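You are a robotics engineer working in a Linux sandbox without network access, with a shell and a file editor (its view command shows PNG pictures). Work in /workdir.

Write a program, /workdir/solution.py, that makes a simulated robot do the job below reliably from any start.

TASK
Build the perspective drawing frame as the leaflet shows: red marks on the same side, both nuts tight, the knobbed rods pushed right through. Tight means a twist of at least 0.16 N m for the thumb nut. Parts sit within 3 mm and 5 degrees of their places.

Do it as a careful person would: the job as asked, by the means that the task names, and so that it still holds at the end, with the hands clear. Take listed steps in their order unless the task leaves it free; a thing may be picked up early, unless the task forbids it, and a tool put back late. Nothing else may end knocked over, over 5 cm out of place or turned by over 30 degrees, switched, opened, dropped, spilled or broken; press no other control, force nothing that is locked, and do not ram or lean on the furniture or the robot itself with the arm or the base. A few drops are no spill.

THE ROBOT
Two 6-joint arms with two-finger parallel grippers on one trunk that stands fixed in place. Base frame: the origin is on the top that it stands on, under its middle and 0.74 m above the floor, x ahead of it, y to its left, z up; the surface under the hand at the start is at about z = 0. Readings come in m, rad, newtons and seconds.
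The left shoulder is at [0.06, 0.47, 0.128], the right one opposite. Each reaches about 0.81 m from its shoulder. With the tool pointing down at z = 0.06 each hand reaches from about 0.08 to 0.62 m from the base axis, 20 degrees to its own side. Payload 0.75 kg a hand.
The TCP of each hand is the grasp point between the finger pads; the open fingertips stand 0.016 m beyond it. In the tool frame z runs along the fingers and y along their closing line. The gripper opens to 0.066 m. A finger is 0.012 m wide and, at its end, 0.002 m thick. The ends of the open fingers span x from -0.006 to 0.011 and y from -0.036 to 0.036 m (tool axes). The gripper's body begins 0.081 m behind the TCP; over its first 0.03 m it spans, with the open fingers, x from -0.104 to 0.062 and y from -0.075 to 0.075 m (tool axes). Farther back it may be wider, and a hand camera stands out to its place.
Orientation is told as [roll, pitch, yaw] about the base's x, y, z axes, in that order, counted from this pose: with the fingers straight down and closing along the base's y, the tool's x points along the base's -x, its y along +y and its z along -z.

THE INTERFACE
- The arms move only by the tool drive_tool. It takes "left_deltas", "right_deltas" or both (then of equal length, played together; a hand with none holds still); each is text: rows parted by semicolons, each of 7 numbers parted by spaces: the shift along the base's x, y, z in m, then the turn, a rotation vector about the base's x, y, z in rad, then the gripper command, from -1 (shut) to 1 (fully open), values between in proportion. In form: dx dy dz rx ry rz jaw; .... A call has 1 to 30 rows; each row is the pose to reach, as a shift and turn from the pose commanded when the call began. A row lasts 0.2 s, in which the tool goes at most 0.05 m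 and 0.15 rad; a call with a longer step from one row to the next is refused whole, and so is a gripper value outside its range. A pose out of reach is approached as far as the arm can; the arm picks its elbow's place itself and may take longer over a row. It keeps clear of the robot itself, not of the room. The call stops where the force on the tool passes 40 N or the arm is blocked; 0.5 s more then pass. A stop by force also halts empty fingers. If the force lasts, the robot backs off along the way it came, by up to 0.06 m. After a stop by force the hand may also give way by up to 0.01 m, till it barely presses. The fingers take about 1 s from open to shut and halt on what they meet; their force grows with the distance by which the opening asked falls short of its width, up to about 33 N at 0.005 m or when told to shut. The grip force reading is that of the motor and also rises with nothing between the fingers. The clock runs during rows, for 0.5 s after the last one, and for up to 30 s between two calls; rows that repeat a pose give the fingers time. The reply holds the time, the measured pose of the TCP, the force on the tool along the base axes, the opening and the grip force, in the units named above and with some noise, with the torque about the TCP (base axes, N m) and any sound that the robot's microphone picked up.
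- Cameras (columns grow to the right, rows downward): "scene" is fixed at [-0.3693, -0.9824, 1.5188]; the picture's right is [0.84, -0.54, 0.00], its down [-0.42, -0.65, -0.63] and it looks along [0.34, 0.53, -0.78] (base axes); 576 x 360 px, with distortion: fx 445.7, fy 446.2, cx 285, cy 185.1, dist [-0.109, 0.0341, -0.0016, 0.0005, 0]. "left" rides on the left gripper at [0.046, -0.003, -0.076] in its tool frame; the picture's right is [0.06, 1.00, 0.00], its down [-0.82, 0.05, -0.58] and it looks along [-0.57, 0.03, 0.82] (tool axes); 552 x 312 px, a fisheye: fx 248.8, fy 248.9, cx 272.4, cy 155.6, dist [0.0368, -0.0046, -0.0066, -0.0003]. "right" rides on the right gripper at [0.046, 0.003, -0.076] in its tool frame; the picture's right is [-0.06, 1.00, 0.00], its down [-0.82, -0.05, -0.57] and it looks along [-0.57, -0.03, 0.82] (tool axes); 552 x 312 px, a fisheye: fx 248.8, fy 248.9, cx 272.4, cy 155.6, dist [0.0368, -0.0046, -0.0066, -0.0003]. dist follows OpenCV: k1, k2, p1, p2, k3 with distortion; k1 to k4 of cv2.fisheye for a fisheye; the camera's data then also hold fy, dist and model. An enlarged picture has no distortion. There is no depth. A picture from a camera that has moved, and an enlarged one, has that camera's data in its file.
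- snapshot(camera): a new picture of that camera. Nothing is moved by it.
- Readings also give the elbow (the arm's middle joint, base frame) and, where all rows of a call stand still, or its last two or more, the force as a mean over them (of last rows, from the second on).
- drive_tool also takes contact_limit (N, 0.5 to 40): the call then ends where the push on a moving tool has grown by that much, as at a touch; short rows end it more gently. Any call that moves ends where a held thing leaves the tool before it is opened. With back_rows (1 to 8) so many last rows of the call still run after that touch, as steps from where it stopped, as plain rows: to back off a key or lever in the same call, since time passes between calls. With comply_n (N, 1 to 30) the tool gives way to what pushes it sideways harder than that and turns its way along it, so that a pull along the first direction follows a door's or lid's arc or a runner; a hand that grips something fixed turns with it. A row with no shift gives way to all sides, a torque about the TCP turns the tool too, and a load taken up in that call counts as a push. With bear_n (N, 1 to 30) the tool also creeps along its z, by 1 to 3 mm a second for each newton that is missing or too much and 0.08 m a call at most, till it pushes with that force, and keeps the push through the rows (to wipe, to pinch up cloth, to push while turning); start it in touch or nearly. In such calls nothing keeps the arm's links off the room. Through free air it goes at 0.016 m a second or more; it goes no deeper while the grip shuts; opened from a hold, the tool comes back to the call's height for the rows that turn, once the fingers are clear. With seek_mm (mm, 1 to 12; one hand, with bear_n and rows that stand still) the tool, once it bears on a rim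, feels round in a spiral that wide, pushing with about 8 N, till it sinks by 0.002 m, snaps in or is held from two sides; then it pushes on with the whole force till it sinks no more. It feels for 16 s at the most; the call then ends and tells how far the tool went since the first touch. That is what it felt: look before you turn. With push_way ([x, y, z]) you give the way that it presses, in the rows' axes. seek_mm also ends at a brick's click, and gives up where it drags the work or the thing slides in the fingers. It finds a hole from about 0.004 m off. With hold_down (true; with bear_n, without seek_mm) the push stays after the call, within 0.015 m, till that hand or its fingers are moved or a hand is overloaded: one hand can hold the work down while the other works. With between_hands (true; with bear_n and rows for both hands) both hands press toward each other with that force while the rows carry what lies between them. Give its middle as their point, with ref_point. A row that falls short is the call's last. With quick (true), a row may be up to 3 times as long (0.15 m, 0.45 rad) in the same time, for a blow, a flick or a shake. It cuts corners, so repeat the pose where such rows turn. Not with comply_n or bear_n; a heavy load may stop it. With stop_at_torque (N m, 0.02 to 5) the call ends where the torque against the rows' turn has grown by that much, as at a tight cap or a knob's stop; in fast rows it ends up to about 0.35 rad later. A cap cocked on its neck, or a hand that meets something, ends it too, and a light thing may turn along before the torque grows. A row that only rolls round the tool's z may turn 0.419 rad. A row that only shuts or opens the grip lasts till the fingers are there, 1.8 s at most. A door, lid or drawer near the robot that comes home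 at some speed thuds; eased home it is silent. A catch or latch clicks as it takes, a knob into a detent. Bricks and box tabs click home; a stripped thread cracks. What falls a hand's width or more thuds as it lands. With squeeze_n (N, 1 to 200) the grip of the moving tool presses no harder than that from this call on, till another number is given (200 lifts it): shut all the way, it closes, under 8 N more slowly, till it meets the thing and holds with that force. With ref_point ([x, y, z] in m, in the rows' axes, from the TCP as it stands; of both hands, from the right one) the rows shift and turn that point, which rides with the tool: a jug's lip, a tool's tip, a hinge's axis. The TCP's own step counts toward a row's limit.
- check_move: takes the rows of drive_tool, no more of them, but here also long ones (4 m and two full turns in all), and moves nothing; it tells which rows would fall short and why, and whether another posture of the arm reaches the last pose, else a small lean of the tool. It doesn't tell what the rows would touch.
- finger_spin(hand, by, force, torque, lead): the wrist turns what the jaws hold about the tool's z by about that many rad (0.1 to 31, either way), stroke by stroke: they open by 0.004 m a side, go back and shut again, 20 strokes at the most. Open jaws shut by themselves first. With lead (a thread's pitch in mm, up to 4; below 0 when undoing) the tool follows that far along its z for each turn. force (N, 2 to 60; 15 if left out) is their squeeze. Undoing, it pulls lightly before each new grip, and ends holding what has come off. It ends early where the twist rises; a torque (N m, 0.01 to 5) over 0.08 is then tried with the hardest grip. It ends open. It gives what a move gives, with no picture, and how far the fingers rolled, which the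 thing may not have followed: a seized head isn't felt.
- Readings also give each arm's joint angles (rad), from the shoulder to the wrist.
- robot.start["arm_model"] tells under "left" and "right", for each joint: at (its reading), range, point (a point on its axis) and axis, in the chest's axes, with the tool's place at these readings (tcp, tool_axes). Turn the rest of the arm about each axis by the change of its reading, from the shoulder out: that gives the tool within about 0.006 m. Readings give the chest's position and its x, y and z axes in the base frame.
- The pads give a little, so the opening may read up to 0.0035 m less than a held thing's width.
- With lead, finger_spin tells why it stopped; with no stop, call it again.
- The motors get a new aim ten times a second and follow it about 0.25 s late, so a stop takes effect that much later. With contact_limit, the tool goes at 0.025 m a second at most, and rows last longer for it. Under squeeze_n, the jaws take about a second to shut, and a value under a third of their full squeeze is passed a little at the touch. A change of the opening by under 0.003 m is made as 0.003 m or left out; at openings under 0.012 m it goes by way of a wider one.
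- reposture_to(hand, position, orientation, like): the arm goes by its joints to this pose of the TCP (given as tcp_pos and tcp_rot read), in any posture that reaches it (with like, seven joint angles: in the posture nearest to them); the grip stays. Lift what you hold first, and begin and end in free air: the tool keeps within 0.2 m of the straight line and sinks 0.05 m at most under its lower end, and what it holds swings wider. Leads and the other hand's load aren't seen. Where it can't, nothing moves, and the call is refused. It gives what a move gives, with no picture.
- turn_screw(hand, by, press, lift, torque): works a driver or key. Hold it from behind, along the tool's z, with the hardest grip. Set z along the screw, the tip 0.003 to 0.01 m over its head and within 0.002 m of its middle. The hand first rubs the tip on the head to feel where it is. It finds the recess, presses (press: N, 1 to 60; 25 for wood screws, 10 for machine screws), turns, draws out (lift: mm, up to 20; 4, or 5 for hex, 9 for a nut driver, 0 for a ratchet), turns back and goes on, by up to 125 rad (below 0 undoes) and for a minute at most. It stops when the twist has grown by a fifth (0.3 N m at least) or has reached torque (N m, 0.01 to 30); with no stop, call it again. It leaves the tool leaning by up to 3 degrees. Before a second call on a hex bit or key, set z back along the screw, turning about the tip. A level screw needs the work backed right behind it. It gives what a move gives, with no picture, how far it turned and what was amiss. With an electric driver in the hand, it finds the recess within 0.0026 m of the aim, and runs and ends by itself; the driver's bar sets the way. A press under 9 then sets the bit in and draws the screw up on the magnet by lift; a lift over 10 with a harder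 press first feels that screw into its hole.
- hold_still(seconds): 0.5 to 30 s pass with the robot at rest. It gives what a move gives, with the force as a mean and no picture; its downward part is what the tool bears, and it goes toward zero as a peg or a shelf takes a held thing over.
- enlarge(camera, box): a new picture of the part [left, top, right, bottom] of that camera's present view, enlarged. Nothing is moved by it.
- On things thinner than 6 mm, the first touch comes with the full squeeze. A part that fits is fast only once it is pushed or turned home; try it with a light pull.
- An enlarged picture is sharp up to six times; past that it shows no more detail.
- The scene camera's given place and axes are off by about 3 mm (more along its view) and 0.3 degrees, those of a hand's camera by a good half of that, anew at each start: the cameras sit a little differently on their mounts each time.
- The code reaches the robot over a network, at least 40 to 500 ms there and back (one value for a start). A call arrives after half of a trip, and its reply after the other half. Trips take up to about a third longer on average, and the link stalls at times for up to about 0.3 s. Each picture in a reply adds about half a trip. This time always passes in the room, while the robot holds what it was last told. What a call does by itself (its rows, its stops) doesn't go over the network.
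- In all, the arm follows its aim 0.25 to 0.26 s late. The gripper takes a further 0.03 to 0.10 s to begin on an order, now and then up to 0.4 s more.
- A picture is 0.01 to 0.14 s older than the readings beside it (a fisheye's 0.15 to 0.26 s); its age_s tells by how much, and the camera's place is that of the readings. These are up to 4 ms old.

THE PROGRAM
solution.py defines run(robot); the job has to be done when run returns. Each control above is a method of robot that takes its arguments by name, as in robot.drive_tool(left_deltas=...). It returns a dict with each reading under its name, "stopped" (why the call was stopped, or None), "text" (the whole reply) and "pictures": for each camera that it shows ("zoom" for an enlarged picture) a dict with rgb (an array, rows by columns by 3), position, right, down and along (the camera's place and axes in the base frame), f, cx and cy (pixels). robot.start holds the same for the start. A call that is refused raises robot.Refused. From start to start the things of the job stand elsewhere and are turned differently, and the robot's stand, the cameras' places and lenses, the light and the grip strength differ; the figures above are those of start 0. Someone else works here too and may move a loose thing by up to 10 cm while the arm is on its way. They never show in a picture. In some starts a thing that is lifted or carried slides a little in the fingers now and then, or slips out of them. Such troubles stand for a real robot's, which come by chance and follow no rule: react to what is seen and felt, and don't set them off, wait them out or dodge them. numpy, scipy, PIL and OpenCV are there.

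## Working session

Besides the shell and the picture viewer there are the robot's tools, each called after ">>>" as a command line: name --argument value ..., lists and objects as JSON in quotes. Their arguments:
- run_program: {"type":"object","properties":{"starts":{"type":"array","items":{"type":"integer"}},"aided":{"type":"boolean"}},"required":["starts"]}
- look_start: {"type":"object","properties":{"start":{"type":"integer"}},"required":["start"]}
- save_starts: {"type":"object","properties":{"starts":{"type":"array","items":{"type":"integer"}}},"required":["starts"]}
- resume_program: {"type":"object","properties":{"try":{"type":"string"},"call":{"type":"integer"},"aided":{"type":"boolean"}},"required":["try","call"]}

Start 0 reads:
time: 0.0
left_tcp_pos: [0.3344, 0.1133, 0.219]
left_tcp_rot: [0.016, 0.014, -0.007]
left_force: [-0.5, 0.5, -0.6]
left_torque: [-0.02, 0.03, 0.01]
left_opening: 0.0659
left_grasp_force: 0.1
left_joint angles: [0.915, 0.337, 0.0, 1.145, 0.002, 1.682, 0.908]
left_elbow: [0.155, 0.3471, 0.3924]
right_tcp_pos: [0.3583, -0.2137, 0.2197]
right_tcp_rot: [-0.012, 0.016, 0.004]
right_force: [-1.0, -0.5, -0.1]
right_torque: [0.01, 0.01, -0.01]
right_opening: 0.0659
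right_grasp_force: 0.0
right_joint angles: [0.71, 0.129, 0.0, 1.438, 0.002, 1.597, 0.705]
right_elbow: [0.134, -0.4061, 0.418]
chest position: [0.0001, -0.0002, 0.1279]
chest axes: [[1.0, -0.0002, 0.0], [0.0002, 1.0, 0.0], [0.0, 0.0, 1.0]]
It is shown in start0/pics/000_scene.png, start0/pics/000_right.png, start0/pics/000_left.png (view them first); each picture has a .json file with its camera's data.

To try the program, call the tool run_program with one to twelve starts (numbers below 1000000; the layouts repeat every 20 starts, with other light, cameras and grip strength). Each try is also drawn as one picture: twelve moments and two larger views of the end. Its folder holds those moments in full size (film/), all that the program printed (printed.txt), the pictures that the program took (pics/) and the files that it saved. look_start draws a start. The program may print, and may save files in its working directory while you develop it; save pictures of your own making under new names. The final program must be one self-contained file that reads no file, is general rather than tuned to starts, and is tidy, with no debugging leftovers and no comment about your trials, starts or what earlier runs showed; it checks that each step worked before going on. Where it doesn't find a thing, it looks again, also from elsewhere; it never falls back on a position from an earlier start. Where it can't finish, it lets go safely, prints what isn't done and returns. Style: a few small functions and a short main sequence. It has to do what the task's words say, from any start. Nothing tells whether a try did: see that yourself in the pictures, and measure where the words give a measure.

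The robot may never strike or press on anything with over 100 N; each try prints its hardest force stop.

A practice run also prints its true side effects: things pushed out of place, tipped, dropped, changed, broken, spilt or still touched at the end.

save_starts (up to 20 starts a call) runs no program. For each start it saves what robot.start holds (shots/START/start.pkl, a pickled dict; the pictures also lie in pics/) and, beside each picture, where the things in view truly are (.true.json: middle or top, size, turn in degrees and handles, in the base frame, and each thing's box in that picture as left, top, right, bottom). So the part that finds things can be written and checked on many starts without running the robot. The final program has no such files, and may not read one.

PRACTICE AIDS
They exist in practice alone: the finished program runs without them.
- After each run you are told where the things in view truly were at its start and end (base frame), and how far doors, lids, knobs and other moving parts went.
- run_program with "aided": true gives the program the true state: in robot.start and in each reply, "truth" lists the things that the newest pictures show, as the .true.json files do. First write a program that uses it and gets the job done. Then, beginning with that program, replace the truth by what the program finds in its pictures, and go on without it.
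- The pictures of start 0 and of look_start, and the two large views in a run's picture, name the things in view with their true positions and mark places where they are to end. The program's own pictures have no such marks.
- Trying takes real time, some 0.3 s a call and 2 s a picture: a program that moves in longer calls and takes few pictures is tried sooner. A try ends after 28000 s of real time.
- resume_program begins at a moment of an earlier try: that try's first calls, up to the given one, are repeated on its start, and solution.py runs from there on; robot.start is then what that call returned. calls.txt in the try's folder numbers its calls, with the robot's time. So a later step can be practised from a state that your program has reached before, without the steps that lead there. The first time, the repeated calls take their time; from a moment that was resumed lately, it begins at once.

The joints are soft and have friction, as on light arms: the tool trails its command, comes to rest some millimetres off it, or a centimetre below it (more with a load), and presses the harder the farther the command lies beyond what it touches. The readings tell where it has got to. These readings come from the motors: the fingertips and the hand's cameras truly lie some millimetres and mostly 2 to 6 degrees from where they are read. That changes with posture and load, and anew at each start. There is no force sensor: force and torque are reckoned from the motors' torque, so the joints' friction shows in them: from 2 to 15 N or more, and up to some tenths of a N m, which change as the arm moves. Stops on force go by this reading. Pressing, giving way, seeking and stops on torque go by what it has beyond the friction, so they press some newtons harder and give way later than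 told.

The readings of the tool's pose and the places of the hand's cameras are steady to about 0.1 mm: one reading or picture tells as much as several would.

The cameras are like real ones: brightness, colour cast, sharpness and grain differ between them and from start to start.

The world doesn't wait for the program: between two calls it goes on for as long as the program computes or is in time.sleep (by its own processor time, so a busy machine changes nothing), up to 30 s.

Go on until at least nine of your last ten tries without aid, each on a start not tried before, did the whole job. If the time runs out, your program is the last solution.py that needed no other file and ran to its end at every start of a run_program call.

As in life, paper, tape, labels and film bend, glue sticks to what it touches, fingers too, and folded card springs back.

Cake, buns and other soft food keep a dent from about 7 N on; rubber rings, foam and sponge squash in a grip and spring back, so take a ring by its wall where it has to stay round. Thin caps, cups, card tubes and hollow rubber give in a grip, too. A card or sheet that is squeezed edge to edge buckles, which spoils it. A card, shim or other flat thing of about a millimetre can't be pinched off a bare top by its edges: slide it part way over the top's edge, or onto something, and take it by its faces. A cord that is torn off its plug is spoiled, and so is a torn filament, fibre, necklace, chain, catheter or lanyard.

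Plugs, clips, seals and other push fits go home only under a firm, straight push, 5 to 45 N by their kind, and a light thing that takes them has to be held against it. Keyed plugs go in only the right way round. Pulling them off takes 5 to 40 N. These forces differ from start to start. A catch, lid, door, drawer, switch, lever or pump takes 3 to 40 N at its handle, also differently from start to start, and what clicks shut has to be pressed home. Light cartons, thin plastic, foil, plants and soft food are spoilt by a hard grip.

```bash
cd /workdir; ls -laR . | head -50; cat start0/pics/*.json; nproc; free -g; python3 -c "import cv2, scipy, numpy; print(cv2.__version__, scipy.__version__, numpy.__version__)"
```

```text
.:
total 16
drwxr-xr-x  4 agent agent 4096 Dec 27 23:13 .
drwxr-xr-x 22 root  root  4096 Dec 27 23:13 ..
drwxr-xr-x  2 agent agent 4096 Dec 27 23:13 pics
drwxr-xr-x  3 agent agent 4096 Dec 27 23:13 start0

./pics:
total 8
drwxr-xr-x 2 agent agent 4096 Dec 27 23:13 .
drwxr-xr-x 4 agent agent 4096 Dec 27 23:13 ..

./start0:
total 12
drwxr-xr-x 3 agent agent 4096 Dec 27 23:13 .
drwxr-xr-x 4 agent agent 4096 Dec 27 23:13 ..
drwxr-xr-x 2 agent agent 4096 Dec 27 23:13 pics

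./start0/pics:
total 828
drwxr-xr-x 2 agent agent   4096 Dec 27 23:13 .
drwxr-xr-x 3 agent agent   4096 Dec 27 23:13 ..
-rw-r--r-- 1 agent agent    272 Jan  1  1970 000_left.json
-rw-r--r-- 1 agent agent 238684 Jan  1  1970 000_left.png
-rw-r--r-- 1 agent agent    279 Jan  1  1970 000_right.json
-rw-r--r-- 1 agent agent 233834 Jan  1  1970 000_right.png
-rw-r--r-- 1 agent agent    276 Jan  1  1970 000_scene.json
-rw-r--r-- 1 agent agent 344938 Jan  1  1970 000_scene.png
{"position": [0.2886, 0.11, 0.2951], "right": [-0.0522, 0.9985, 0.0151], "down": [0.825, 0.0347, 0.564], "along": [0.5627, 0.0419, -0.8256], "f": 248.8, "cx": 272.4, "cy": 155.6, "fy": 248.9, "dist": [0.0368, -0.0046, -0.0066, -0.0003], "model": "fisheye", "age_s": 0.178}{"position": [0.3123, -0.2101, 0.2962], "right": [0.0555, 0.9984, -0.0149], "down": [0.8259, -0.0375, 0.5626], "along": [0.5611, -0.0436, -0.8266], "f": 248.8, "cx": 272.4, "cy": 155.6, "fy": 248.9, "dist": [0.0368, -0.0046, -0.0066, -0.0003], "model": "fisheye", "age_s": 0.177}{"position": [-0.3693, -0.9824, 1.5188], "right": [0.8432, -0.5376, 0.0], "down": [-0.4172, -0.6544, -0.6306], "along": [0.339, 0.5317, -0.7761], "f": 445.7, "cx": 285.0, "cy": 185.1, "fy": 446.2, "dist": [-0.109, 0.0341, -0.0016, 0.0005, 0], "model": "radial", "age_s": 0.04}2
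               total        used        free      shared  buff/cache   available
Mem:               3           0           3           0           0           3
Swap:              0           0           0
4.12.0 1.16.1 2.3.5
```

View /workdir/start0/pics/000_scene.png

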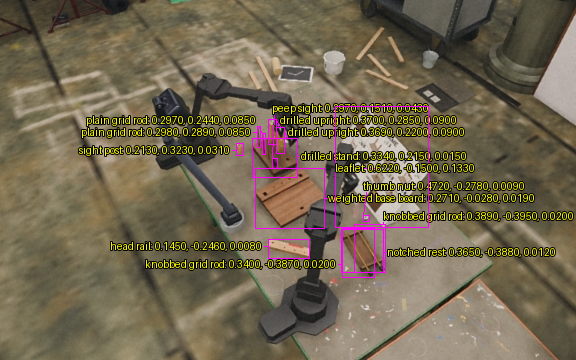

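View /workdir/start0/pics/000_right.png

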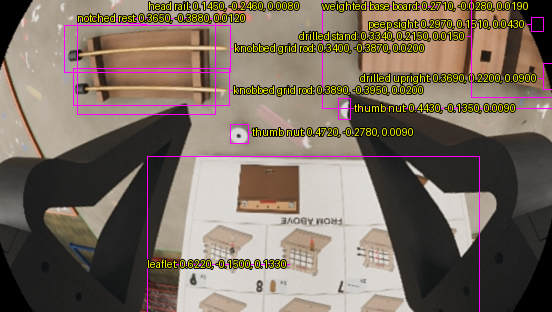

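View /workdir/start0/pics/000_left.png

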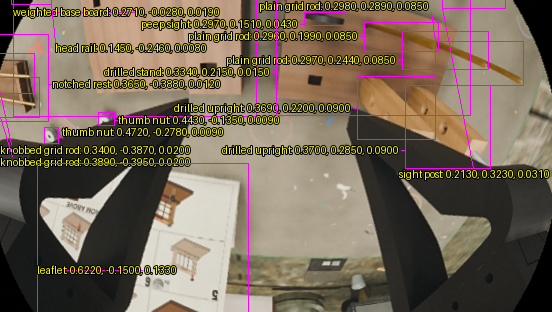

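>>> save_starts --starts '[0,1,2,3,4,5,6,7,8,9,10,11,12,13,14,15,16,17,18,19]'

```text
shots/0: start.pkl, pics/000_scene.true.json, pics/000_right.true.json, pics/000_left.true.json
shots/1: start.pkl, pics/000_scene.true.json, pics/000_right.true.json, pics/000_left.true.json
shots/2: start.pkl, pics/000_scene.true.json, pics/000_right.true.json, pics/000_left.true.json
shots/3: start.pkl, pics/000_scene.true.json, pics/000_right.true.json, pics/000_left.true.json
shots/4: start.pkl, pics/000_scene.true.json, pics/000_right.true.json, pics/000_left.true.json
shots/5: start.pkl, pics/000_scene.true.json, pics/000_right.true.json, pics/000_left.true.json
shots/6: start.pkl, pics/000_scene.true.json, pics/000_right.true.json, pics/000_left.true.json
shots/7: start.pkl, pics/000_scene.true.json, pics/000_right.true.json, pics/000_left.true.json
shots/8: start.pkl, pics/000_scene.true.json, pics/000_right.true.json, pics/000_left.true.json
shots/9: start.pkl, pics/000_scene.true.json, pics/000_right.true.json, pics/000_left.true.json
shots/10: start.pkl, pics/000_scene.true.json, pics/000_right.true.json, pics/000_left.true.json
shots/11: start.pkl, pics/000_scene.true.json, pics/000_right.true.json, pics/000_left.true.json
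shots/12: start.pkl, pics/000_scene.true.json, pics/000_right.true.json, pics/000_left.true.json
shots/13: start.pkl, pics/000_scene.true.json, pics/000_right.true.json, pics/000_left.true.json
shots/14: start.pkl, pics/000_scene.true.json, pics/000_right.true.json, pics/000_left.true.json
shots/15: start.pkl, pics/000_scene.true.json, pics/000_right.true.json, pics/000_left.true.json
shots/16: start.pkl, pics/000_scene.true.json, pics/000_right.true.json, pics/000_left.true.json
shots/17: start.pkl, pics/000_scene.true.json, pics/000_right.true.json, pics/000_left.true.json
shots/18: start.pkl, pics/000_scene.true.json, pics/000_right.true.json, pics/000_left.true.json
shots/19: start.pkl, pics/000_scene.true.json, pics/000_right.true.json, pics/000_left.true.json
```

```bash
cd /workdir; ls -R shots/0; cat shots/0/pics/000_scene.true.json; echo; python3 -c "
import pickle
s=pickle.load(open('shots/0/start.pkl','rb'))
for k,v in s.items():
    if k!='pictures': print(k,':',v)
for k,v in s['pictures'].items():
    print(k,{a:(b if a!='rgb' else b.shape) for a,b in v.items()})
"
```

```text
shots/0:
pics
start.pkl

shots/0/pics:
000_left.json
000_left.png
000_left.true.json
000_right.json
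000_right.png
000_right.true.json
000_scene.json
000_scene.png
000_scene.true.json
{"time_s": 0.0, "things": [{"name": "weighted base board", "centre": [0.271, -0.028, 0.019], "size": [0.24, 0.2, 0.037], "yaw": 1.0, "tilt": 0, "foot_top_z": [0.0, 0.037], "box": [255, 168, 324, 228]}, {"name": "drilled upright", "centre": [0.37, 0.285, 0.09], "size": [0.022, 0.026, 0.168], "yaw": -91.0, "tilt": 0, "foot_top_z": [0.006, 0.175], "box": [268, 119, 276, 144]}, {"name": "drilled upright", "centre": [0.369, 0.22, 0.09], "size": [0.022, 0.026, 0.168], "yaw": -91.0, "tilt": 0, "foot_top_z": [0.006, 0.175], "box": [276, 127, 284, 153]}, {"name": "plain grid rod", "centre": [0.298, 0.289, 0.085], "size": [0.005, 0.005, 0.158], "yaw": -91.0, "tilt": 2, "foot_top_z": [0.006, 0.164], "box": [257, 126, 260, 147]}, {"name": "plain grid rod", "centre": [0.297, 0.244, 0.085], "size": [0.005, 0.005, 0.158], "yaw": -91.0, "tilt": 2, "foot_top_z": [0.006, 0.164], "box": [262, 133, 265, 154]}, {"name": "plain grid rod", "centre": [0.296, 0.199, 0.085], "size": [0.005, 0.005, 0.158], "yaw": -91.0, "tilt": 2, "foot_top_z": [0.006, 0.164]}, {"name": "sight post", "centre": [0.213, 0.323, 0.031], "size": [0.022, 0.016, 0.061], "yaw": -69.0, "tilt": 0, "foot_top_z": [0.0, 0.061], "box": [236, 143, 243, 155]}, {"name": "peep sight", "centre": [0.297, 0.151, 0.043], "size": [0.036, 0.005, 0.058], "yaw": -91.0, "tilt": 0, "foot_top_z": [0.014, 0.072], "box": [272, 158, 277, 168]}, {"name": "knobbed grid rod", "centre": [0.34, -0.387, 0.02], "size": [0.015, 0.015, 0.23], "yaw": 170.0, "tilt": 90, "foot_top_z": [0.013, 0.028], "box": [342, 228, 374, 277]}, {"name": "knobbed grid rod", "centre": [0.389, -0.395, 0.02], "size": [0.015, 0.015, 0.23], "yaw": 170.0, "tilt": 90, "foot_top_z": [0.013, 0.028],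 "box": [354, 224, 385, 272]}, {"name": "head rail", "centre": [0.145, -0.246, 0.008], "size": [0.216, 0.034, 0.016], "yaw": 132.0, "tilt": 0, "foot_top_z": [0.0, 0.016], "box": [268, 239, 309, 258]}, {"name": "thumb nut", "centre": [0.443, -0.135, 0.009], "size": [0.024, 0.024, 0.017], "yaw": 166.0, "tilt": 0, "foot_top_z": [0.0, 0.017]}, {"name": "thumb nut", "centre": [0.472, -0.278, 0.009], "size": [0.024, 0.024, 0.017], "yaw": -139.0, "tilt": 0, "foot_top_z": [0.0, 0.017], "box": [363, 215, 369, 221]}, {"name": "drilled stand", "centre": [0.334, 0.215, 0.015], "size": [0.2, 0.12, 0.03], "yaw": -91.0, "tilt": 0, "foot_top_z": [0.0, 0.03], "box": [252, 138, 297, 177]}, {"name": "notched rest", "centre": [0.365, -0.388, 0.012], "size": [0.17, 0.09, 0.023], "yaw": -99.0, "tilt": 0, "foot_top_z": [0.0, 0.023], "box": [341, 229, 383, 272]}, {"name": "leaflet", "centre": [0.622, -0.15, 0.133], "size": [0.42, 0.193, 0.265], "yaw": -95.0, "tilt": 0, "foot_top_z": [0.0, 0.265], "box": [335, 106, 428, 227]}]}
stopped : None
text : time: 0.0
left_tcp_pos: [0.3344, 0.1133, 0.219]
left_tcp_rot: [0.016, 0.014, -0.007]
left_force: [-0.5, 0.5, -0.6]
left_torque: [-0.02, 0.03, 0.01]
left_opening: 0.0659
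left_grasp_force: 0.1
left_joint angles: [0.915, 0.337, 0.0, 1.145, 0.002, 1.682, 0.908]
left_elbow: [0.155, 0.3471, 0.3924]
right_tcp_pos: [0.3583, -0.2137, 0.2197]
right_tcp_rot: [-0.012, 0.016, 0.004]
right_force: [-1.0, -0.5, -0.1]
right_torque: [0.01, 0.01, -0.01]
right_opening: 0.0659
right_grasp_force: 0.0
right_joint angles: [0.71, 0.129, 0.0, 1.438, 0.002, 1.597, 0.705]
right_elbow: [0.134, -0.4061, 0.418]
chest position: [0.0001, -0.0002, 0.1279]
chest axes: [[1.0, -0.0002, 0.0], [0.0002, 1.0, 0.0], [0.0, 0.0, 1.0]]
time : 0.0
left_tcp_pos : [0.3344, 0.1133, 0.219]
left_tcp_rot : [0.016, 0.014, -0.007]
left_force : [-0.5, 0.5, -0.6]
left_torque : [-0.02, 0.03, 0.01]
left_opening : 0.0659
left_grasp_force : 0.1
left_joint angles : [0.915, 0.337, 0.0, 1.145, 0.002, 1.682, 0.908]
left_elbow : [0.155, 0.3471, 0.3924]
right_tcp_pos : [0.3583, -0.2137, 0.2197]
right_tcp_rot : [-0.012, 0.016, 0.004]
right_force : [-1.0, -0.5, -0.1]
right_torque : [0.01, 0.01, -0.01]
right_opening : 0.0659
right_grasp_force : 0.0
right_joint angles : [0.71, 0.129, 0.0, 1.438, 0.002, 1.597, 0.705]
right_elbow : [0.134, -0.4061, 0.418]
chest position : [0.0001, -0.0002, 0.1279]
chest axes : [[1.0, -0.0002, 0.0], [0.0002, 1.0, 0.0], [0.0, 0.0, 1.0]]
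arm_model : {'left': {'at': [0.91455, 0.3365, 0.0, 1.14441, 0.00209, 1.6818, 0.90705], 'range': [[-3.05433, 3.05433], [-1.81514, 1.22173], [0.0, 0.0], [0.03491, 3.10669], [-3.05433, 3.05433], [-1.8326, 2.19911], [-3.05433, 3.05433]], 'point': [[0.06, 0.47, -0.048], [0.06, 0.47, 0.0], [0.06, 0.47, 0.0], [0.1547, 0.347, 0.2636], [0.2763, 0.1892, 0.2815], [0.337, 0.1103, 0.2905], [0.3355, 0.1119, 0.1858]], 'axis': [[0.0, 0.0, -1.0], [0.7923, 0.6101, 0.0], [0.0, 0.0, 0.0], [0.7923, 0.6101, 0.0], [-0.6076, 0.7891, -0.0898], [0.7924, 0.61, -0.0021], [0.0145, -0.0155, 0.9998]], 'slides': [False, False, False, False, False, False, False], 'tcp': [0.3342, 0.1133, 0.0908], 'tool_axes': [[-0.9999, 0.0069, 0.0138], [0.0071, 0.9999, 0.0154], [-0.0137, 0.0155, -0.9998]]}, 'right': {'at': [0.70965, 0.12881, 0.0, 1.43728, 0.00087, 1.59645, 0.70424], 'range': [[-3.05433, 3.05433], [-1.81514, 1.22173], [0.0, 0.0], [0.03491, 3.10669], [-3.05433, 3.05433], [-1.8326, 2.19911], [-3.05433, 3.05433]], 'point': [[0.06, -0.47, -0.048], [0.06, -0.47, 0.0], [0.06, -0.47, 0.0], [0.134, -0.4064, 0.2899], [0.2858, -0.2761, 0.2908], [0.3616, -0.2109, 0.2913], [0.3599, -0.2123, 0.1866]], 'axis': [[0.0, 0.0, 1.0], [-0.6516, 0.7586, 0.0], [0.0, 0.0, 0.0], [-0.6516, 0.7586, 0.0], [0.7585, 0.6516, 0.0046], [-0.6516, 0.7586, 0.0009], [-0.0165, -0.013, -0.9998]], 'slides': [False, False, False, False, False, False, False], 'tcp': [0.3584, -0.2135, 0.0916], 'tool_axes': [[-0.9999, -0.0046, 0.0158], [-0.0048, 0.9999, -0.0129], [-0.0157, -0.013, -0.9998]]}}
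scene {'position': array([-0.3693, -0.9824,  1.5188]), 'right': array([ 0.8432, -0.5376,  0.    ]), 'down': array([-0.4172, -0.6544, -0.6306]), 'along': array([ 0.339 ,  0.5317, -0.7761]), 'f': 445.7, 'cx': 285.0, 'cy': 185.1, 'fy': 446.2, 'dist': array([-0.109 ,  0.0341, -0.0016,  0.0005,  0.    ]), 'model': 'radial', 'age_s': 0.04, 'rgb': (360, 576, 3)}
right {'position': array([ 0.3123, -0.2101,  0.2962]), 'right': array([ 0.0555,  0.9984, -0.0149]), 'down': array([ 0.8259, -0.0375,  0.5626]), 'along': array([ 0.5611, -0.0436, -0.8266]), 'f': 248.8, 'cx': 272.4, 'cy': 155.6, 'fy': 248.9, 'dist': array([ 0.0368, -0.0046, -0.0066, -0.0003]), 'model': 'fisheye', 'age_s': 0.177, 'rgb': (312, 552, 3)}
left {'position': array([0.2886, 0.11  , 0.2951]), 'right': array([-0.0522,  0.9985,  0.0151]), 'down': array([0.825 , 0.0347, 0.564 ]), 'along': array([ 0.5627,  0.0419, -0.8256]), 'f': 248.8, 'cx': 272.4, 'cy': 155.6, 'fy': 248.9, 'dist': array([ 0.0368, -0.0046, -0.0066, -0.0003]), 'model': 'fisheye', 'age_s': 0.178, 'rgb': (312, 552, 3)}
```

```bash
cd /workdir; mkdir -p dev v; cat > dev/sheet.py <<'E'
import pickle,cv2,numpy as np,json
ims=[]
for s in range(20):
    d=pickle.load(open(f'shots/{s}/start.pkl','rb'))
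    im=d['pictures']['scene']['rgb'][60:340,150:480]
    im=cv2.resize(im,None,fx=1.2,fy=1.2,interpolation=cv2.INTER_CUBIC).copy()
    cv2.putText(im,str(s),(5,25),0,0.8,(255,255,0),2)
    ims.append(im)
cv2.imwrite('v/sheet.png',np.vstack([np.hstack(ims[i*5:i*5+5]) for i in range(4)])[...,::-1])
for s in range(20):
    t=json.load(open(f'shots/{s}/pics/000_scene.true.json'))
    d=pickle.load(open(f'shots/{s}/start.pkl','rb'))
    print(s,d['pictures']['scene']['position'],d['left_tcp_pos'],d['right_tcp_pos'],d['arm_model']['left']['point'][1])
    print('   ','; '.join(f"{x['name'].split()[0][:5]}.{x['name'].split()[-1][:4]} {x['centre'][0]:.3f},{x['centre'][1]:.3f},{x['yaw']:.0f}" for x in t['things'] if 'grid' not in x['name'] and 'upright' not in x['name']))
E
python3 dev/sheet.py
```

```text
0 [-0.3693 -0.9824  1.5188] [0.3344, 0.1133, 0.219] [0.3583, -0.2137, 0.2197] [0.06, 0.47, 0.0]
    weigh.boar 0.271,-0.028,1; sight.post 0.213,0.323,-69; peep.sigh 0.297,0.151,-91; head.rail 0.145,-0.246,132; thumb.nut 0.443,-0.135,166; thumb.nut 0.472,-0.278,-139; drill.stan 0.334,0.215,-91; notch.rest 0.365,-0.388,-99; leafl.leaf 0.622,-0.150,-95
1 [-0.3816 -0.5858  0.5556] [0.3611, 0.2099, 0.2184] [0.3228, -0.1401, 0.2182] [0.06, 0.47, 0.0]
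    weigh.boar 0.309,0.025,-92; sight.post 0.371,0.189,121; peep.sigh 0.187,0.250,-106; head.rail 0.132,-0.128,-95; thumb.nut 0.346,-0.181,34; thumb.nut 0.368,-0.232,-156; notch.rest 0.246,-0.254,-106; drill.stan 0.238,0.304,-106; leafl.leaf 0.583,0.017,-90
2 [-1.0149 -1.4013  1.2871] [0.3322, 0.1192, 0.2174] [0.3468, -0.2315, 0.2188] [0.06, 0.47, 0.0]
    weigh.boar 0.334,-0.016,-81; sight.post 0.508,0.033,1; peep.sigh 0.290,0.208,-57; head.rail 0.118,-0.235,95; thumb.nut 0.468,-0.188,154; thumb.nut 0.505,-0.277,102; notch.rest 0.359,-0.300,-81; drill.stan 0.284,0.282,-57; leafl.leaf 0.643,-0.002,-91
3 [-0.6925 -1.1391  0.9938] [0.3717, 0.189, 0.2184] [0.3409, -0.0858, 0.2402] [0.06, 0.47, 0.0]
    weigh.boar 0.384,0.043,177; sight.post 0.470,0.186,11; peep.sigh 0.183,0.210,-90; head.rail 0.178,-0.237,-140; thumb.nut 0.427,-0.106,26; thumb.nut 0.542,-0.184,-160; drill.stan 0.217,0.275,-90; notch.rest 0.339,-0.224,-86; leafl.leaf 0.645,0.146,-91
4 [0.0825 0.7917 0.6884] [0.2899, 0.2037, 0.2867] [0.3301, -0.1219, 0.2192] [0.06, 0.47, 0.0]
    weigh.boar 0.226,0.078,-28; sight.post 0.444,0.126,-110; peep.sigh 0.312,0.291,-55; head.rail 0.186,-0.225,-108; thumb.nut 0.454,-0.097,-21; thumb.nut 0.519,-0.143,-116; notch.rest 0.335,-0.224,-95; drill.stan 0.304,0.365,-55; leafl.leaf 0.586,0.153,-89
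5 [-0.4844 -1.0479  1.3068] [0.3198, 0.1489, 0.2183] [0.3385, -0.0944, 0.2173] [0.06, 0.47, 0.0]
    weigh.boar 0.342,0.003,-91; sight.post 0.212,0.254,94; peep.sigh 0.266,0.238,-98; head.rail 0.169,-0.274,-75; thumb.nut 0.372,-0.174,70; thumb.nut 0.456,-0.153,141; drill.stan 0.310,0.297,-98; notch.rest 0.350,-0.323,-98; leafl.leaf 0.656,0.005,-90
6 [0.0808 0.1237 1.0784] [0.3372, 0.1027, 0.2171] [0.3508, -0.2261, 0.2457] [0.06, 0.47, 0.0]
    weigh.boar 0.361,-0.023,-89; sight.post 0.183,-0.083,15; peep.sigh 0.362,0.216,-82; head.rail 0.099,-0.204,-69; thumb.nut 0.499,-0.174,-58; thumb.nut 0.533,-0.322,93; notch.rest 0.386,-0.310,-82; drill.stan 0.388,0.285,-82; leafl.leaf 0.640,-0.068,-88
7 [-0.5382 -0.8688  1.3203] [0.3117, 0.2804, 0.3366] [0.2861, -0.0179, 0.2391] [0.06, 0.47, 0.0]
    weigh.boar 0.247,0.069,-13; sight.post 0.258,0.476,-58; peep.sigh 0.374,0.267,-104; head.rail 0.146,-0.204,105; thumb.nut 0.460,-0.041,31; thumb.nut 0.476,-0.103,148; notch.rest 0.361,-0.214,-65; drill.stan 0.423,0.321,-104; leafl.leaf 0.652,0.062,-89
8 [-0.2553 -0.7773  1.1296] [0.3475, 0.0557, 0.2173] [0.3991, -0.2833, 0.2197] [0.06, 0.47, 0.0]
    weigh.boar 0.371,-0.044,11; sight.post 0.182,0.154,-60; peep.sigh 0.332,0.136,-91; head.rail 0.219,-0.334,-79; thumb.nut 0.477,-0.239,-95; thumb.nut 0.605,-0.367,-73; notch.rest 0.341,-0.368,-93; drill.stan 0.368,0.200,-91; leafl.leaf 0.651,-0.052,-91
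9 [-0.1405  0.2364  1.3567] [0.3184, 0.1551, 0.2449] [0.345, -0.0625, 0.2164] [0.06, 0.47, 0.0]
    weigh.boar 0.308,0.022,-97; sight.post 0.145,0.290,-136; peep.sigh 0.314,0.249,-107; head.rail 0.102,-0.236,-101; thumb.nut 0.421,-0.163,69; thumb.nut 0.510,-0.153,147; drill.stan 0.366,0.301,-107; notch.rest 0.315,-0.266,-96; leafl.leaf 0.592,0.096,-87
10 [-0.1293 -0.4249  0.9721] [0.3364, 0.249, 0.2647] [0.3957, -0.4691, 0.2585] [0.06, 0.47, 0.0]
    weigh.boar 0.252,0.072,21; sight.post 0.383,0.476,-2; peep.sigh 0.160,0.308,-120; head.rail 0.163,-0.239,49; thumb.nut 0.451,0.078,93; thumb.nut 0.504,-0.227,-98; drill.stan 0.223,0.347,-120; notch.rest 0.409,-0.238,-105; leafl.leaf 0.615,0.100,-91
11 [0.0624 0.9147 0.4015] [0.3622, 0.2084, 0.2192] [0.3431, -0.0757, 0.2177] [0.06, 0.47, 0.0]
    weigh.boar 0.238,0.032,-104; sight.post 0.245,0.430,161; peep.sigh 0.249,0.228,-89; head.rail 0.189,-0.325,104; thumb.nut 0.418,-0.053,118; thumb.nut 0.469,-0.167,-167; drill.stan 0.283,0.294,-89; leafl.leaf 0.560,0.119,-91; notch.rest 0.364,-0.286,-88
12 [-0.0433 -0.0053  1.438 ] [0.3291, 0.1287, 0.2555] [0.3032, -0.1826, 0.2878] [0.06, 0.47, 0.0]
    weigh.boar 0.331,-0.044,-5; sight.post 0.422,0.343,24; peep.sigh 0.252,0.175,-59; head.rail 0.089,-0.267,-66; thumb.nut 0.483,-0.220,176; thumb.nut 0.494,-0.324,-108; drill.stan 0.248,0.248,-59; notch.rest 0.390,-0.328,-78; leafl.leaf 0.631,-0.023,-93
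13 [-0.2634  0.5008  0.717 ] [0.3432, 0.2384, 0.2196] [0.2766, -0.0789, 0.2526] [0.06, 0.47, 0.0]
    weigh.boar 0.270,0.011,172; sight.post 0.402,0.378,137; peep.sigh 0.228,0.238,-108; head.rail 0.122,-0.273,22; thumb.nut 0.381,-0.138,-91; thumb.nut 0.436,-0.232,177; drill.stan 0.281,0.290,-108; notch.rest 0.317,-0.262,-92; leafl.leaf 0.555,0.032,-83
14 [-0.0403  1.1999  0.5235] [0.3399, 0.2426, 0.2201] [0.347, -0.0522, 0.2175] [0.06, 0.47, 0.0]
    weigh.boar 0.189,0.087,-94; sight.post 0.420,0.384,-177; peep.sigh 0.385,0.184,-96; head.rail 0.228,-0.236,116; thumb.nut 0.469,0.046,-76; thumb.nut 0.517,-0.167,119; drill.stan 0.427,0.245,-96; notch.rest 0.394,-0.235,-104; leafl.leaf 0.618,0.110,-92
15 [-0.5459 -1.4784  1.5332] [0.3038, 0.1823, 0.2897] [0.2842, -0.0441, 0.2496] [0.06, 0.47, 0.0]
    weigh.boar 0.205,0.030,-90; sight.post 0.349,0.417,-29; peep.sigh 0.181,0.273,-127; head.rail 0.036,-0.248,61; thumb.nut 0.343,0.005,93; thumb.nut 0.342,-0.225,147; leafl.leaf 0.489,0.044,-90; drill.stan 0.248,0.304,-127; notch.rest 0.205,-0.223,-112
16 [-0.4496 -1.1332  1.164 ] [0.3568, 0.2184, 0.2196] [0.3399, -0.0874, 0.2177] [0.06, 0.47, 0.0]
    weigh.boar 0.171,0.011,92; sight.post 0.197,0.223,33; peep.sigh 0.291,0.301,-119; head.rail 0.067,-0.259,-98; thumb.nut 0.328,-0.053,129; thumb.nut 0.494,-0.196,-100; drill.stan 0.353,0.341,-119; notch.rest 0.325,-0.249,-93; leafl.leaf 0.580,0.065,-86
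17 [-0.3679  0.3672  0.5509] [0.2872, 0.0217, 0.2174] [0.386, -0.3758, 0.272] [0.06, 0.47, 0.0]
    weigh.boar 0.357,-0.127,-82; sight.post 0.238,0.137,110; peep.sigh 0.351,0.109,-88; head.rail 0.120,-0.185,135; thumb.nut 0.579,-0.403,21; thumb.nut 0.506,-0.466,51; drill.stan 0.384,0.175,-88; notch.rest 0.327,-0.398,-102; leafl.leaf 0.615,-0.082,-83
18 [-0.4398 -0.9046  1.3578] [0.3207, 0.1488, 0.2558] [0.312, -0.1645, 0.2195] [0.06, 0.47, 0.0]
    weigh.boar 0.287,0.029,103; sight.post 0.511,-0.020,89; peep.sigh 0.331,0.264,-93; head.rail 0.194,-0.277,-121; thumb.nut 0.459,-0.235,69; thumb.nut 0.515,-0.261,-139; notch.rest 0.369,-0.252,-88; drill.stan 0.369,0.327,-93; leafl.leaf 0.652,0.067,-90
19 [-0.1766  0.683   1.1726] [0.3124, 0.1658, 0.2407] [0.3199, -0.1474, 0.2196] [0.06, 0.47, 0.0]
    weigh.boar 0.384,-0.003,-173; sight.post 0.360,0.414,66; peep.sigh 0.352,0.187,-85; head.rail 0.285,-0.263,76; thumb.nut 0.490,-0.154,-156; thumb.nut 0.521,-0.327,-156; drill.stan 0.381,0.254,-85; notch.rest 0.439,-0.324,-87; leafl.leaf 0.645,-0.018,-91
```

View /workdir/v/sheet.png

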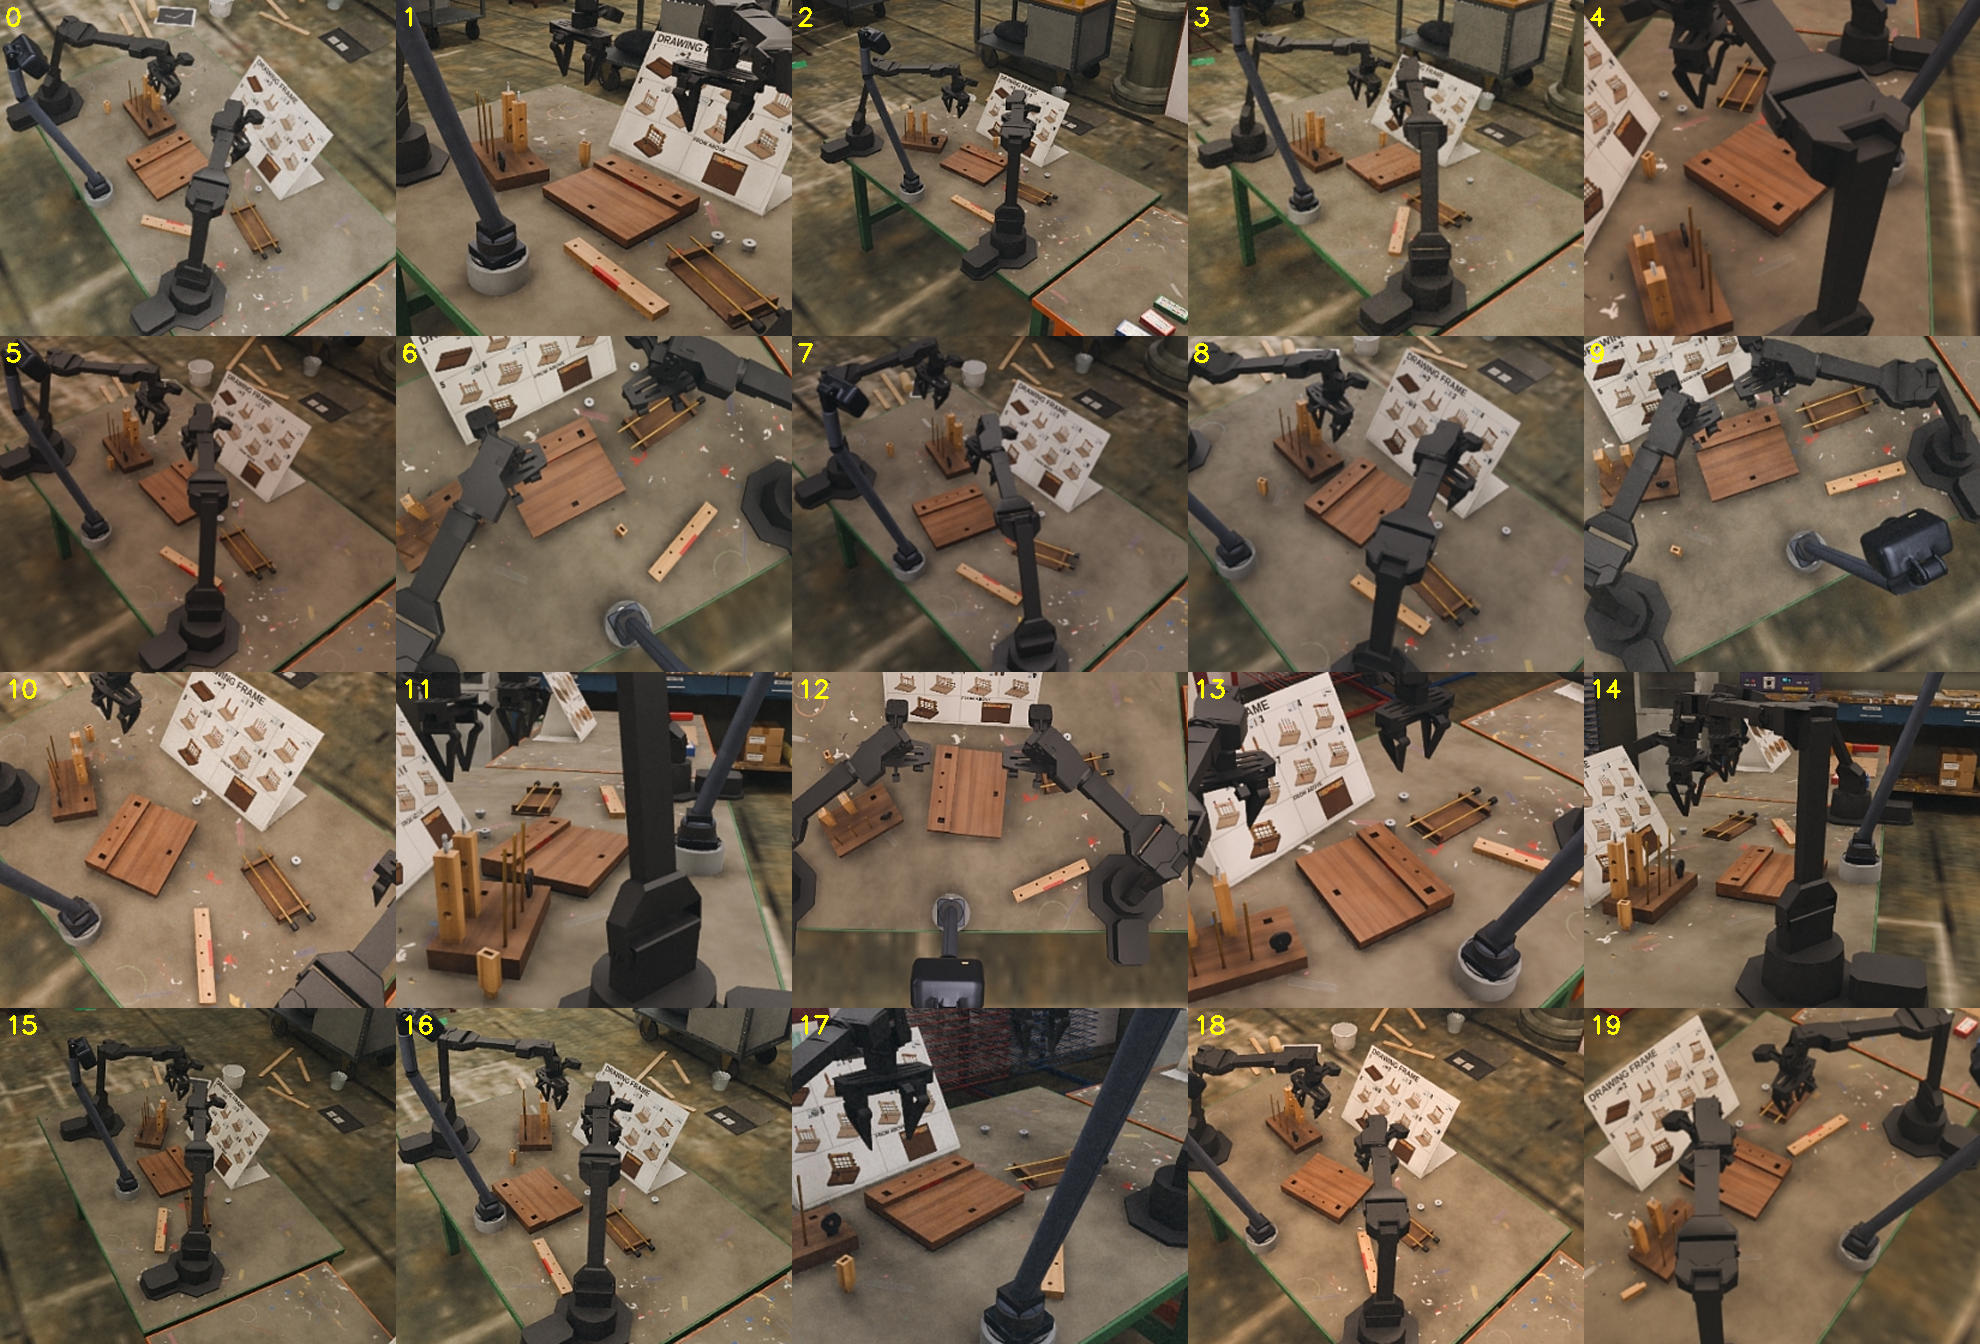

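```bash
cd /workdir; cat > solution.py <<'E'
import numpy as np, cv2, pickle
def rows(d, n, jaw=1):
    return "; ".join(" ".join(f"{v*(i+1)/n:.5f}" for v in d)+f" {jaw}" for i in range(n))
def run(robot):
    r=robot.drive_tool(left_deltas=rows([-0.1,0.15,0.12,0,0,0],8), right_deltas=rows([-0.05,-0.25,0.12,0,0,0],8))
    print(r['text'])
    r=robot.snapshot(camera='scene')
    print(r['text'])
    p=r['pictures']['scene']
    def proj(X):
        d=np.array(X)-p['position']
        return p['cx']+p['f']*d@p['right']/(d@p['along']), p['cy']+p['f']*d@p['down']/(d@p['along'])
    for X,w in [([0.583,0.017,0.133],110),([0.61,0.12,0.2],48),([0.61,0.017,0.2],48),([0.61,-0.09,0.2],48),([0.56,0.12,0.09],48),([0.56,0.017,0.09],48),([0.56,-0.09,0.09],48),([0.309,0.025,0.02],80),([0.238,0.304,0.08],60),([0.132,-0.128,0.01],60),([0.246,-0.254,0.01],60),([0.371,0.189,0.03],30),([0.35,-0.2,0.01],30)]:
        u,v=proj(X)
        box=[int(max(0,u-w)),int(max(0,v-w*0.75)),int(min(575,u+w)),int(min(359,v+w*0.75))]
        z=robot.enlarge(camera='scene',box=box)
        print(box,z['text'],{a:(b if a!='rgb' else b.shape) for a,b in z['pictures']['zoom'].items()})
E
```

```text
(no output)
```

>>> run_program --starts '[1]' --aided true

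```text
start 1: the program ran to its end; ended at 8 s after 15 calls; force stops 0; side effects: none; picture: runs/002_start1/film.png
truly, at the start (base frame, m): weighted base board middle [0.309, 0.025, 0.019], turned -92.0 degrees; drilled upright middle [0.291, 0.362, 0.09], turned -106.0 degrees; drilled upright middle [0.273, 0.299, 0.09], turned -106.0 degrees; plain grid rod middle [0.222, 0.384, 0.085], turned -106.0 degrees; plain grid rod middle [0.21, 0.341, 0.085], turned -106.0 degrees; plain grid rod middle [0.198, 0.297, 0.085], turned -106.0 degrees; sight post middle [0.371, 0.189, 0.031], turned 121.0 degrees; peep sight middle [0.187, 0.25, 0.043], turned -106.0 degrees; knobbed grid rod middle [0.221, -0.251, 0.02], turned 164.0 degrees; knobbed grid rod middle [0.269, -0.264, 0.02], turned 164.0 degrees; head rail middle [0.132, -0.128, 0.008], turned -95.0 degrees; thumb nut middle [0.346, -0.181, 0.009], turned 34.0 degrees; thumb nut middle [0.368, -0.232, 0.009], turned -156.0 degrees; notched rest middle [0.246, -0.254, 0.012], turned -106.0 degrees; drilled stand middle [0.238, 0.304, 0.015], turned -106.0 degrees; leaflet middle [0.583, 0.017, 0.133], turned -90.0 degrees
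truly, at the end (base frame, m): weighted base board middle [0.309, 0.025, 0.019], turned -92.0 degrees; drilled upright middle [0.291, 0.362, 0.09], turned -106.0 degrees; drilled upright middle [0.273, 0.299, 0.09], turned -106.0 degrees; plain grid rod middle [0.222, 0.384, 0.085], turned -106.0 degrees; plain grid rod middle [0.21, 0.341, 0.085], turned -106.0 degrees; plain grid rod middle [0.198, 0.297, 0.085], turned -106.0 degrees; sight post middle [0.371, 0.189, 0.031], turned 121.0 degrees; peep sight middle [0.187, 0.25, 0.043], turned -106.0 degrees; knobbed grid rod middle [0.221, -0.251, 0.02], turned 164.0 degrees; knobbed grid rod middle [0.269, -0.264, 0.02], turned 164.0 degrees; head rail middle [0.132, -0.128, 0.008], turned -95.0 degrees; thumb nut middle [0.346, -0.181, 0.009], turned 34.0 degrees; thumb nut middle [0.368, -0.232, 0.009], turned -156.0 degrees; drilled stand middle [0.238, 0.304, 0.015], turned -106.0 degrees; notched rest middle [0.246, -0.254, 0.012], turned -106.0 degrees
ght': array([ 0.752 , -0.6591,  0.    ]), 'down': array([-0.2823, -0.3221, -0.9037]), 'along': array([ 0.5956,  0.6796, -0.4282]), 'f': 2188.4, 'cx': -298.3, 'cy': 253.7, 'age_s': 0.09, 'rgb': (358, 576, 3)}
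[391, 147, 487, 219] 4.87 times; it has an f, cx and cy of its own {'position': array([-0.3816, -0.5858,  0.5556]), 'right': array([ 0.752 , -0.6591,  0.    ]), 'down': array([-0.2823, -0.3221, -0.9037]), 'along': array([ 0.5956,  0.6796, -0.4282]), 'f': 2172.7, 'cx': -475.5, 'cy': 188.7, 'age_s': 0.051, 'rgb': (358, 576, 3)}
[254, 164, 414, 284] 2.95 times; it has an f, cx and cy of its own {'position': array([-0.3816, -0.5858,  0.5556]), 'right': array([ 0.752 , -0.6591,  0.    ]), 'down': array([-0.2823, -0.3221, -0.9037]), 'along': array([ 0.5956,  0.6796, -0.4282]), 'f': 1314.3, 'cx': 140.9, 'cy': 62.5, 'age_s': 0.099, 'rgb': (358, 576, 3)}
[179, 128, 299, 218] 3.96 times; it has an f, cx and cy of its own {'position': array([-0.3816, -0.5858,  0.5556]), 'right': array([ 0.752 , -0.6591,  0.    ]), 'down': array([-0.2823, -0.3221, -0.9037]), 'along': array([ 0.5956,  0.6796, -0.4282]), 'f': 1764.6, 'cx': 471.6, 'cy': 227.2, 'age_s': 0.061, 'rgb': (358, 576, 3)}
[269, 245, 389, 335] 3.87 times; it has an f, cx and cy of its own {'position': array([-0.3816, -0.5858,  0.5556]), 'right': array([ 0.752 , -0.6591,  0.    ]), 'down': array([-0.2823, -0.3221, -0.9037]), 'along': array([ 0.5956,  0.6796, -0.4282]), 'f': 1723.0, 'cx': 114.5, 'cy': -232.2, 'age_s': 0.109, 'rgb': (358, 576, 3)}
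[360, 251, 480, 341] 3.77 times; it has an f, cx and cy of its own {'position': array([-0.3816, -0.5858,  0.5556]), 'right': array([ 0.752 , -0.6591,  0.    ]), 'down': array([-0.2823, -0.3221, -0.9037]), 'along': array([ 0.5956,  0.6796, -0.4282]), 'f': 1680.1, 'cx': -234.3, 'cy': -249.9, 'age_s': 0.07, 'rgb': (358, 576, 3)}
[275, 167, 335, 212] 7.97 times; it has an f, cx and cy of its own {'position': array([-0.3816, -0.5858,  0.5556]), 'right': array([ 0.752 , -0.6591,  0.    ]), 'down': array([-0.2823, -0.3221, -0.9037]), 'along': array([ 0.5956,  0.6796, -0.4282]), 'f': 3553.4, 'cx': 127.9, 'cy': 143.8, 'age_s': 0.052, 'rgb': (358, 576, 3)}
[396, 240, 456, 285] 7.67 times; it has an f, cx and cy of its own {'position': array([-0.3816, -0.5858,  0.5556]), 'right': array([ 0.752 , -0.6591,  0.    ]), 'down': array([-0.2823, -0.3221, -0.9037]), 'along': array([ 0.5956,  0.6796, -0.4282]), 'f': 3420.1, 'cx': -811.5, 'cy': -425.1, 'age_s': 0.07, 'rgb': (358, 576, 3)}
```

```bash
cd /workdir; ls -R runs/002_start1; cat runs/002_start1/calls.txt; head -c 2500 runs/002_start1/printed.txt
```

```text
runs/002_start1:
calls.txt
film
film.png
pics
printed.txt
solution.py

runs/002_start1/film:
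00_0s.png
01_0s.png
02_0s.png
03_2s.png
04_2s.png
05_2s.png
06_2s.png
07_2s.png
08_2s.png
09_8s.png
10_8s.png
11_8s.png

runs/002_start1/pics:
000_left.json
000_left.png
000_right.json
000_right.png
000_scene.json
000_scene.png
002_scene.json
002_scene.png
003_zoom.json
003_zoom.png
004_zoom.json
004_zoom.png
005_zoom.json
005_zoom.png
006_zoom.json
006_zoom.png
007_zoom.json
007_zoom.png
008_zoom.json
008_zoom.png
009_zoom.json
009_zoom.png
010_zoom.json
010_zoom.png
011_zoom.json
011_zoom.png
012_zoom.json
012_zoom.png
013_zoom.json
013_zoom.png
014_zoom.json
014_zoom.png
015_zoom.json
015_zoom.png
1 2.2 s drive_tool
2 2.5 s snapshot
3 2.9 s enlarge
4 3.3 s enlarge
5 3.7 s enlarge
6 4.0 s enlarge
7 4.4 s enlarge
8 4.8 s enlarge
9 5.1 s enlarge
10 5.5 s enlarge
11 5.9 s enlarge
12 6.3 s enlarge
13 6.6 s enlarge
14 7.0 s enlarge
15 7.3 s enlarge
time: 2.2
left_tcp_pos: [0.2626, 0.3567, 0.3381]
left_tcp_rot: [0.014, 0.024, -0.003]
left_force: [0.9, 0.0, -2.9]
left_torque: [-0.01, -0.04, 0.09]
left_opening: 0.0659
left_grasp_force: 0.1
left_joint angles: [0.51, -0.335, 0.0, 1.543, 0.0, 1.963, 0.504]
left_elbow: [0.0232, 0.4909, 0.4313]
right_tcp_pos: [0.2738, -0.3876, 0.3384]
right_tcp_rot: [-0.007, 0.023, 0.005]
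right_force: [-0.5, 0.2, -1.5]
right_torque: [0.01, -0.07, -0.08]
right_opening: 0.0659
right_grasp_force: 0.1
right_joint angles: [0.367, -0.346, 0.0, 1.55, 0.002, 1.963, 0.361]
right_elbow: [0.017, -0.4858, 0.4299]
left joints allow a turn about the tool's z of: [3.491, -2.443]
right joints allow a turn about the tool's z of: [2.618, -3.316]
chest position: [0.0, 0.0, 0.128]
chest axes: [[1.0, 0.0, 0.0], [0.0, 1.0, 0.0], [0.0, 0.0, 1.0]]
taken
[300, 70, 520, 235] 2.10 times; it has an f, cx and cy of its own {'position': array([-0.3816, -0.5858,  0.5556]), 'right': array([ 0.752 , -0.6591,  0.    ]), 'down': array([-0.2823, -0.3221, -0.9037]), 'along': array([ 0.5956,  0.6796, -0.4282]), 'f': 937.7, 'cx': 16.2, 'cy': 249.7, 'age_s': 0.059, 'rgb': (358, 576, 3)}
[339, 81, 435, 153] 4.87 times; it has an f, cx and cy of its own {'position': array([-0.3816, -0.5858,  0.5556]), 'right': array([ 0.752 , -0.6591,  0.    ]), 'down': array([-0.2823, -0.3221, -0.9037]), 'along': array([ 0.5956,  0.6796, -0.4282]), 'f': 2172.7, 'cx': -215.5, 'cy': 514.6, 'age_s': 0.101, 'rgb': (358, 576, 3)}
[371, 90, 467, 162] 4.86 times; it has an f, cx and cy of its own {'position': array([-0.3816, -0.5858,  0.5556]), 'right': array([ 0.752 , -0.6591,  0.    ]), 'down': array([-0.2823, -0.3221, -0.9037]), 'along': array([ 0.5956,  0.6796, -0.4282]), 'f': 2165.0, 'cx': -373.4, 'cy': 470.7, 'age_s': 0.062, 'rgb': (358, 576, 3)}
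[409, 100, 505, 172] 4.83 times; it has an f, cx and cy of its own {'position': array([-0.3816, -0.5858,  0.5556]), 'right': array([ 0.752 , -0.6591,  0.    ]), 'down': array([-0.2823, -0.3221, -0.9037]), 'along': array([ 0.5956,  0.6796, -0.4282]), 'f': 2154.7, 'cx': -561.1, 'cy': 421.8, 'age_s': 0.09, 'rgb': (358, 576, 3)}
[324, 123, 420, 195] 4.93 times; it has an f, cx and cy of its own {'position': array([-0.3816, -0.5858,  0.5556]), 'right': array([ 0.752 , -0.6591,  0.    ]), 'down': array([-0.2823, -0.3221, -0.9037]), 'along': array([ 0.5956,  0.6796, -0.4282]), 'f': 2196.2, 'cx': -144.6, 'cy': 308.6, 'age_s': 0.088, 'rgb': (358, 576, 3)}
[355, 134, 451, 206] 4.91 times; it has an f
```

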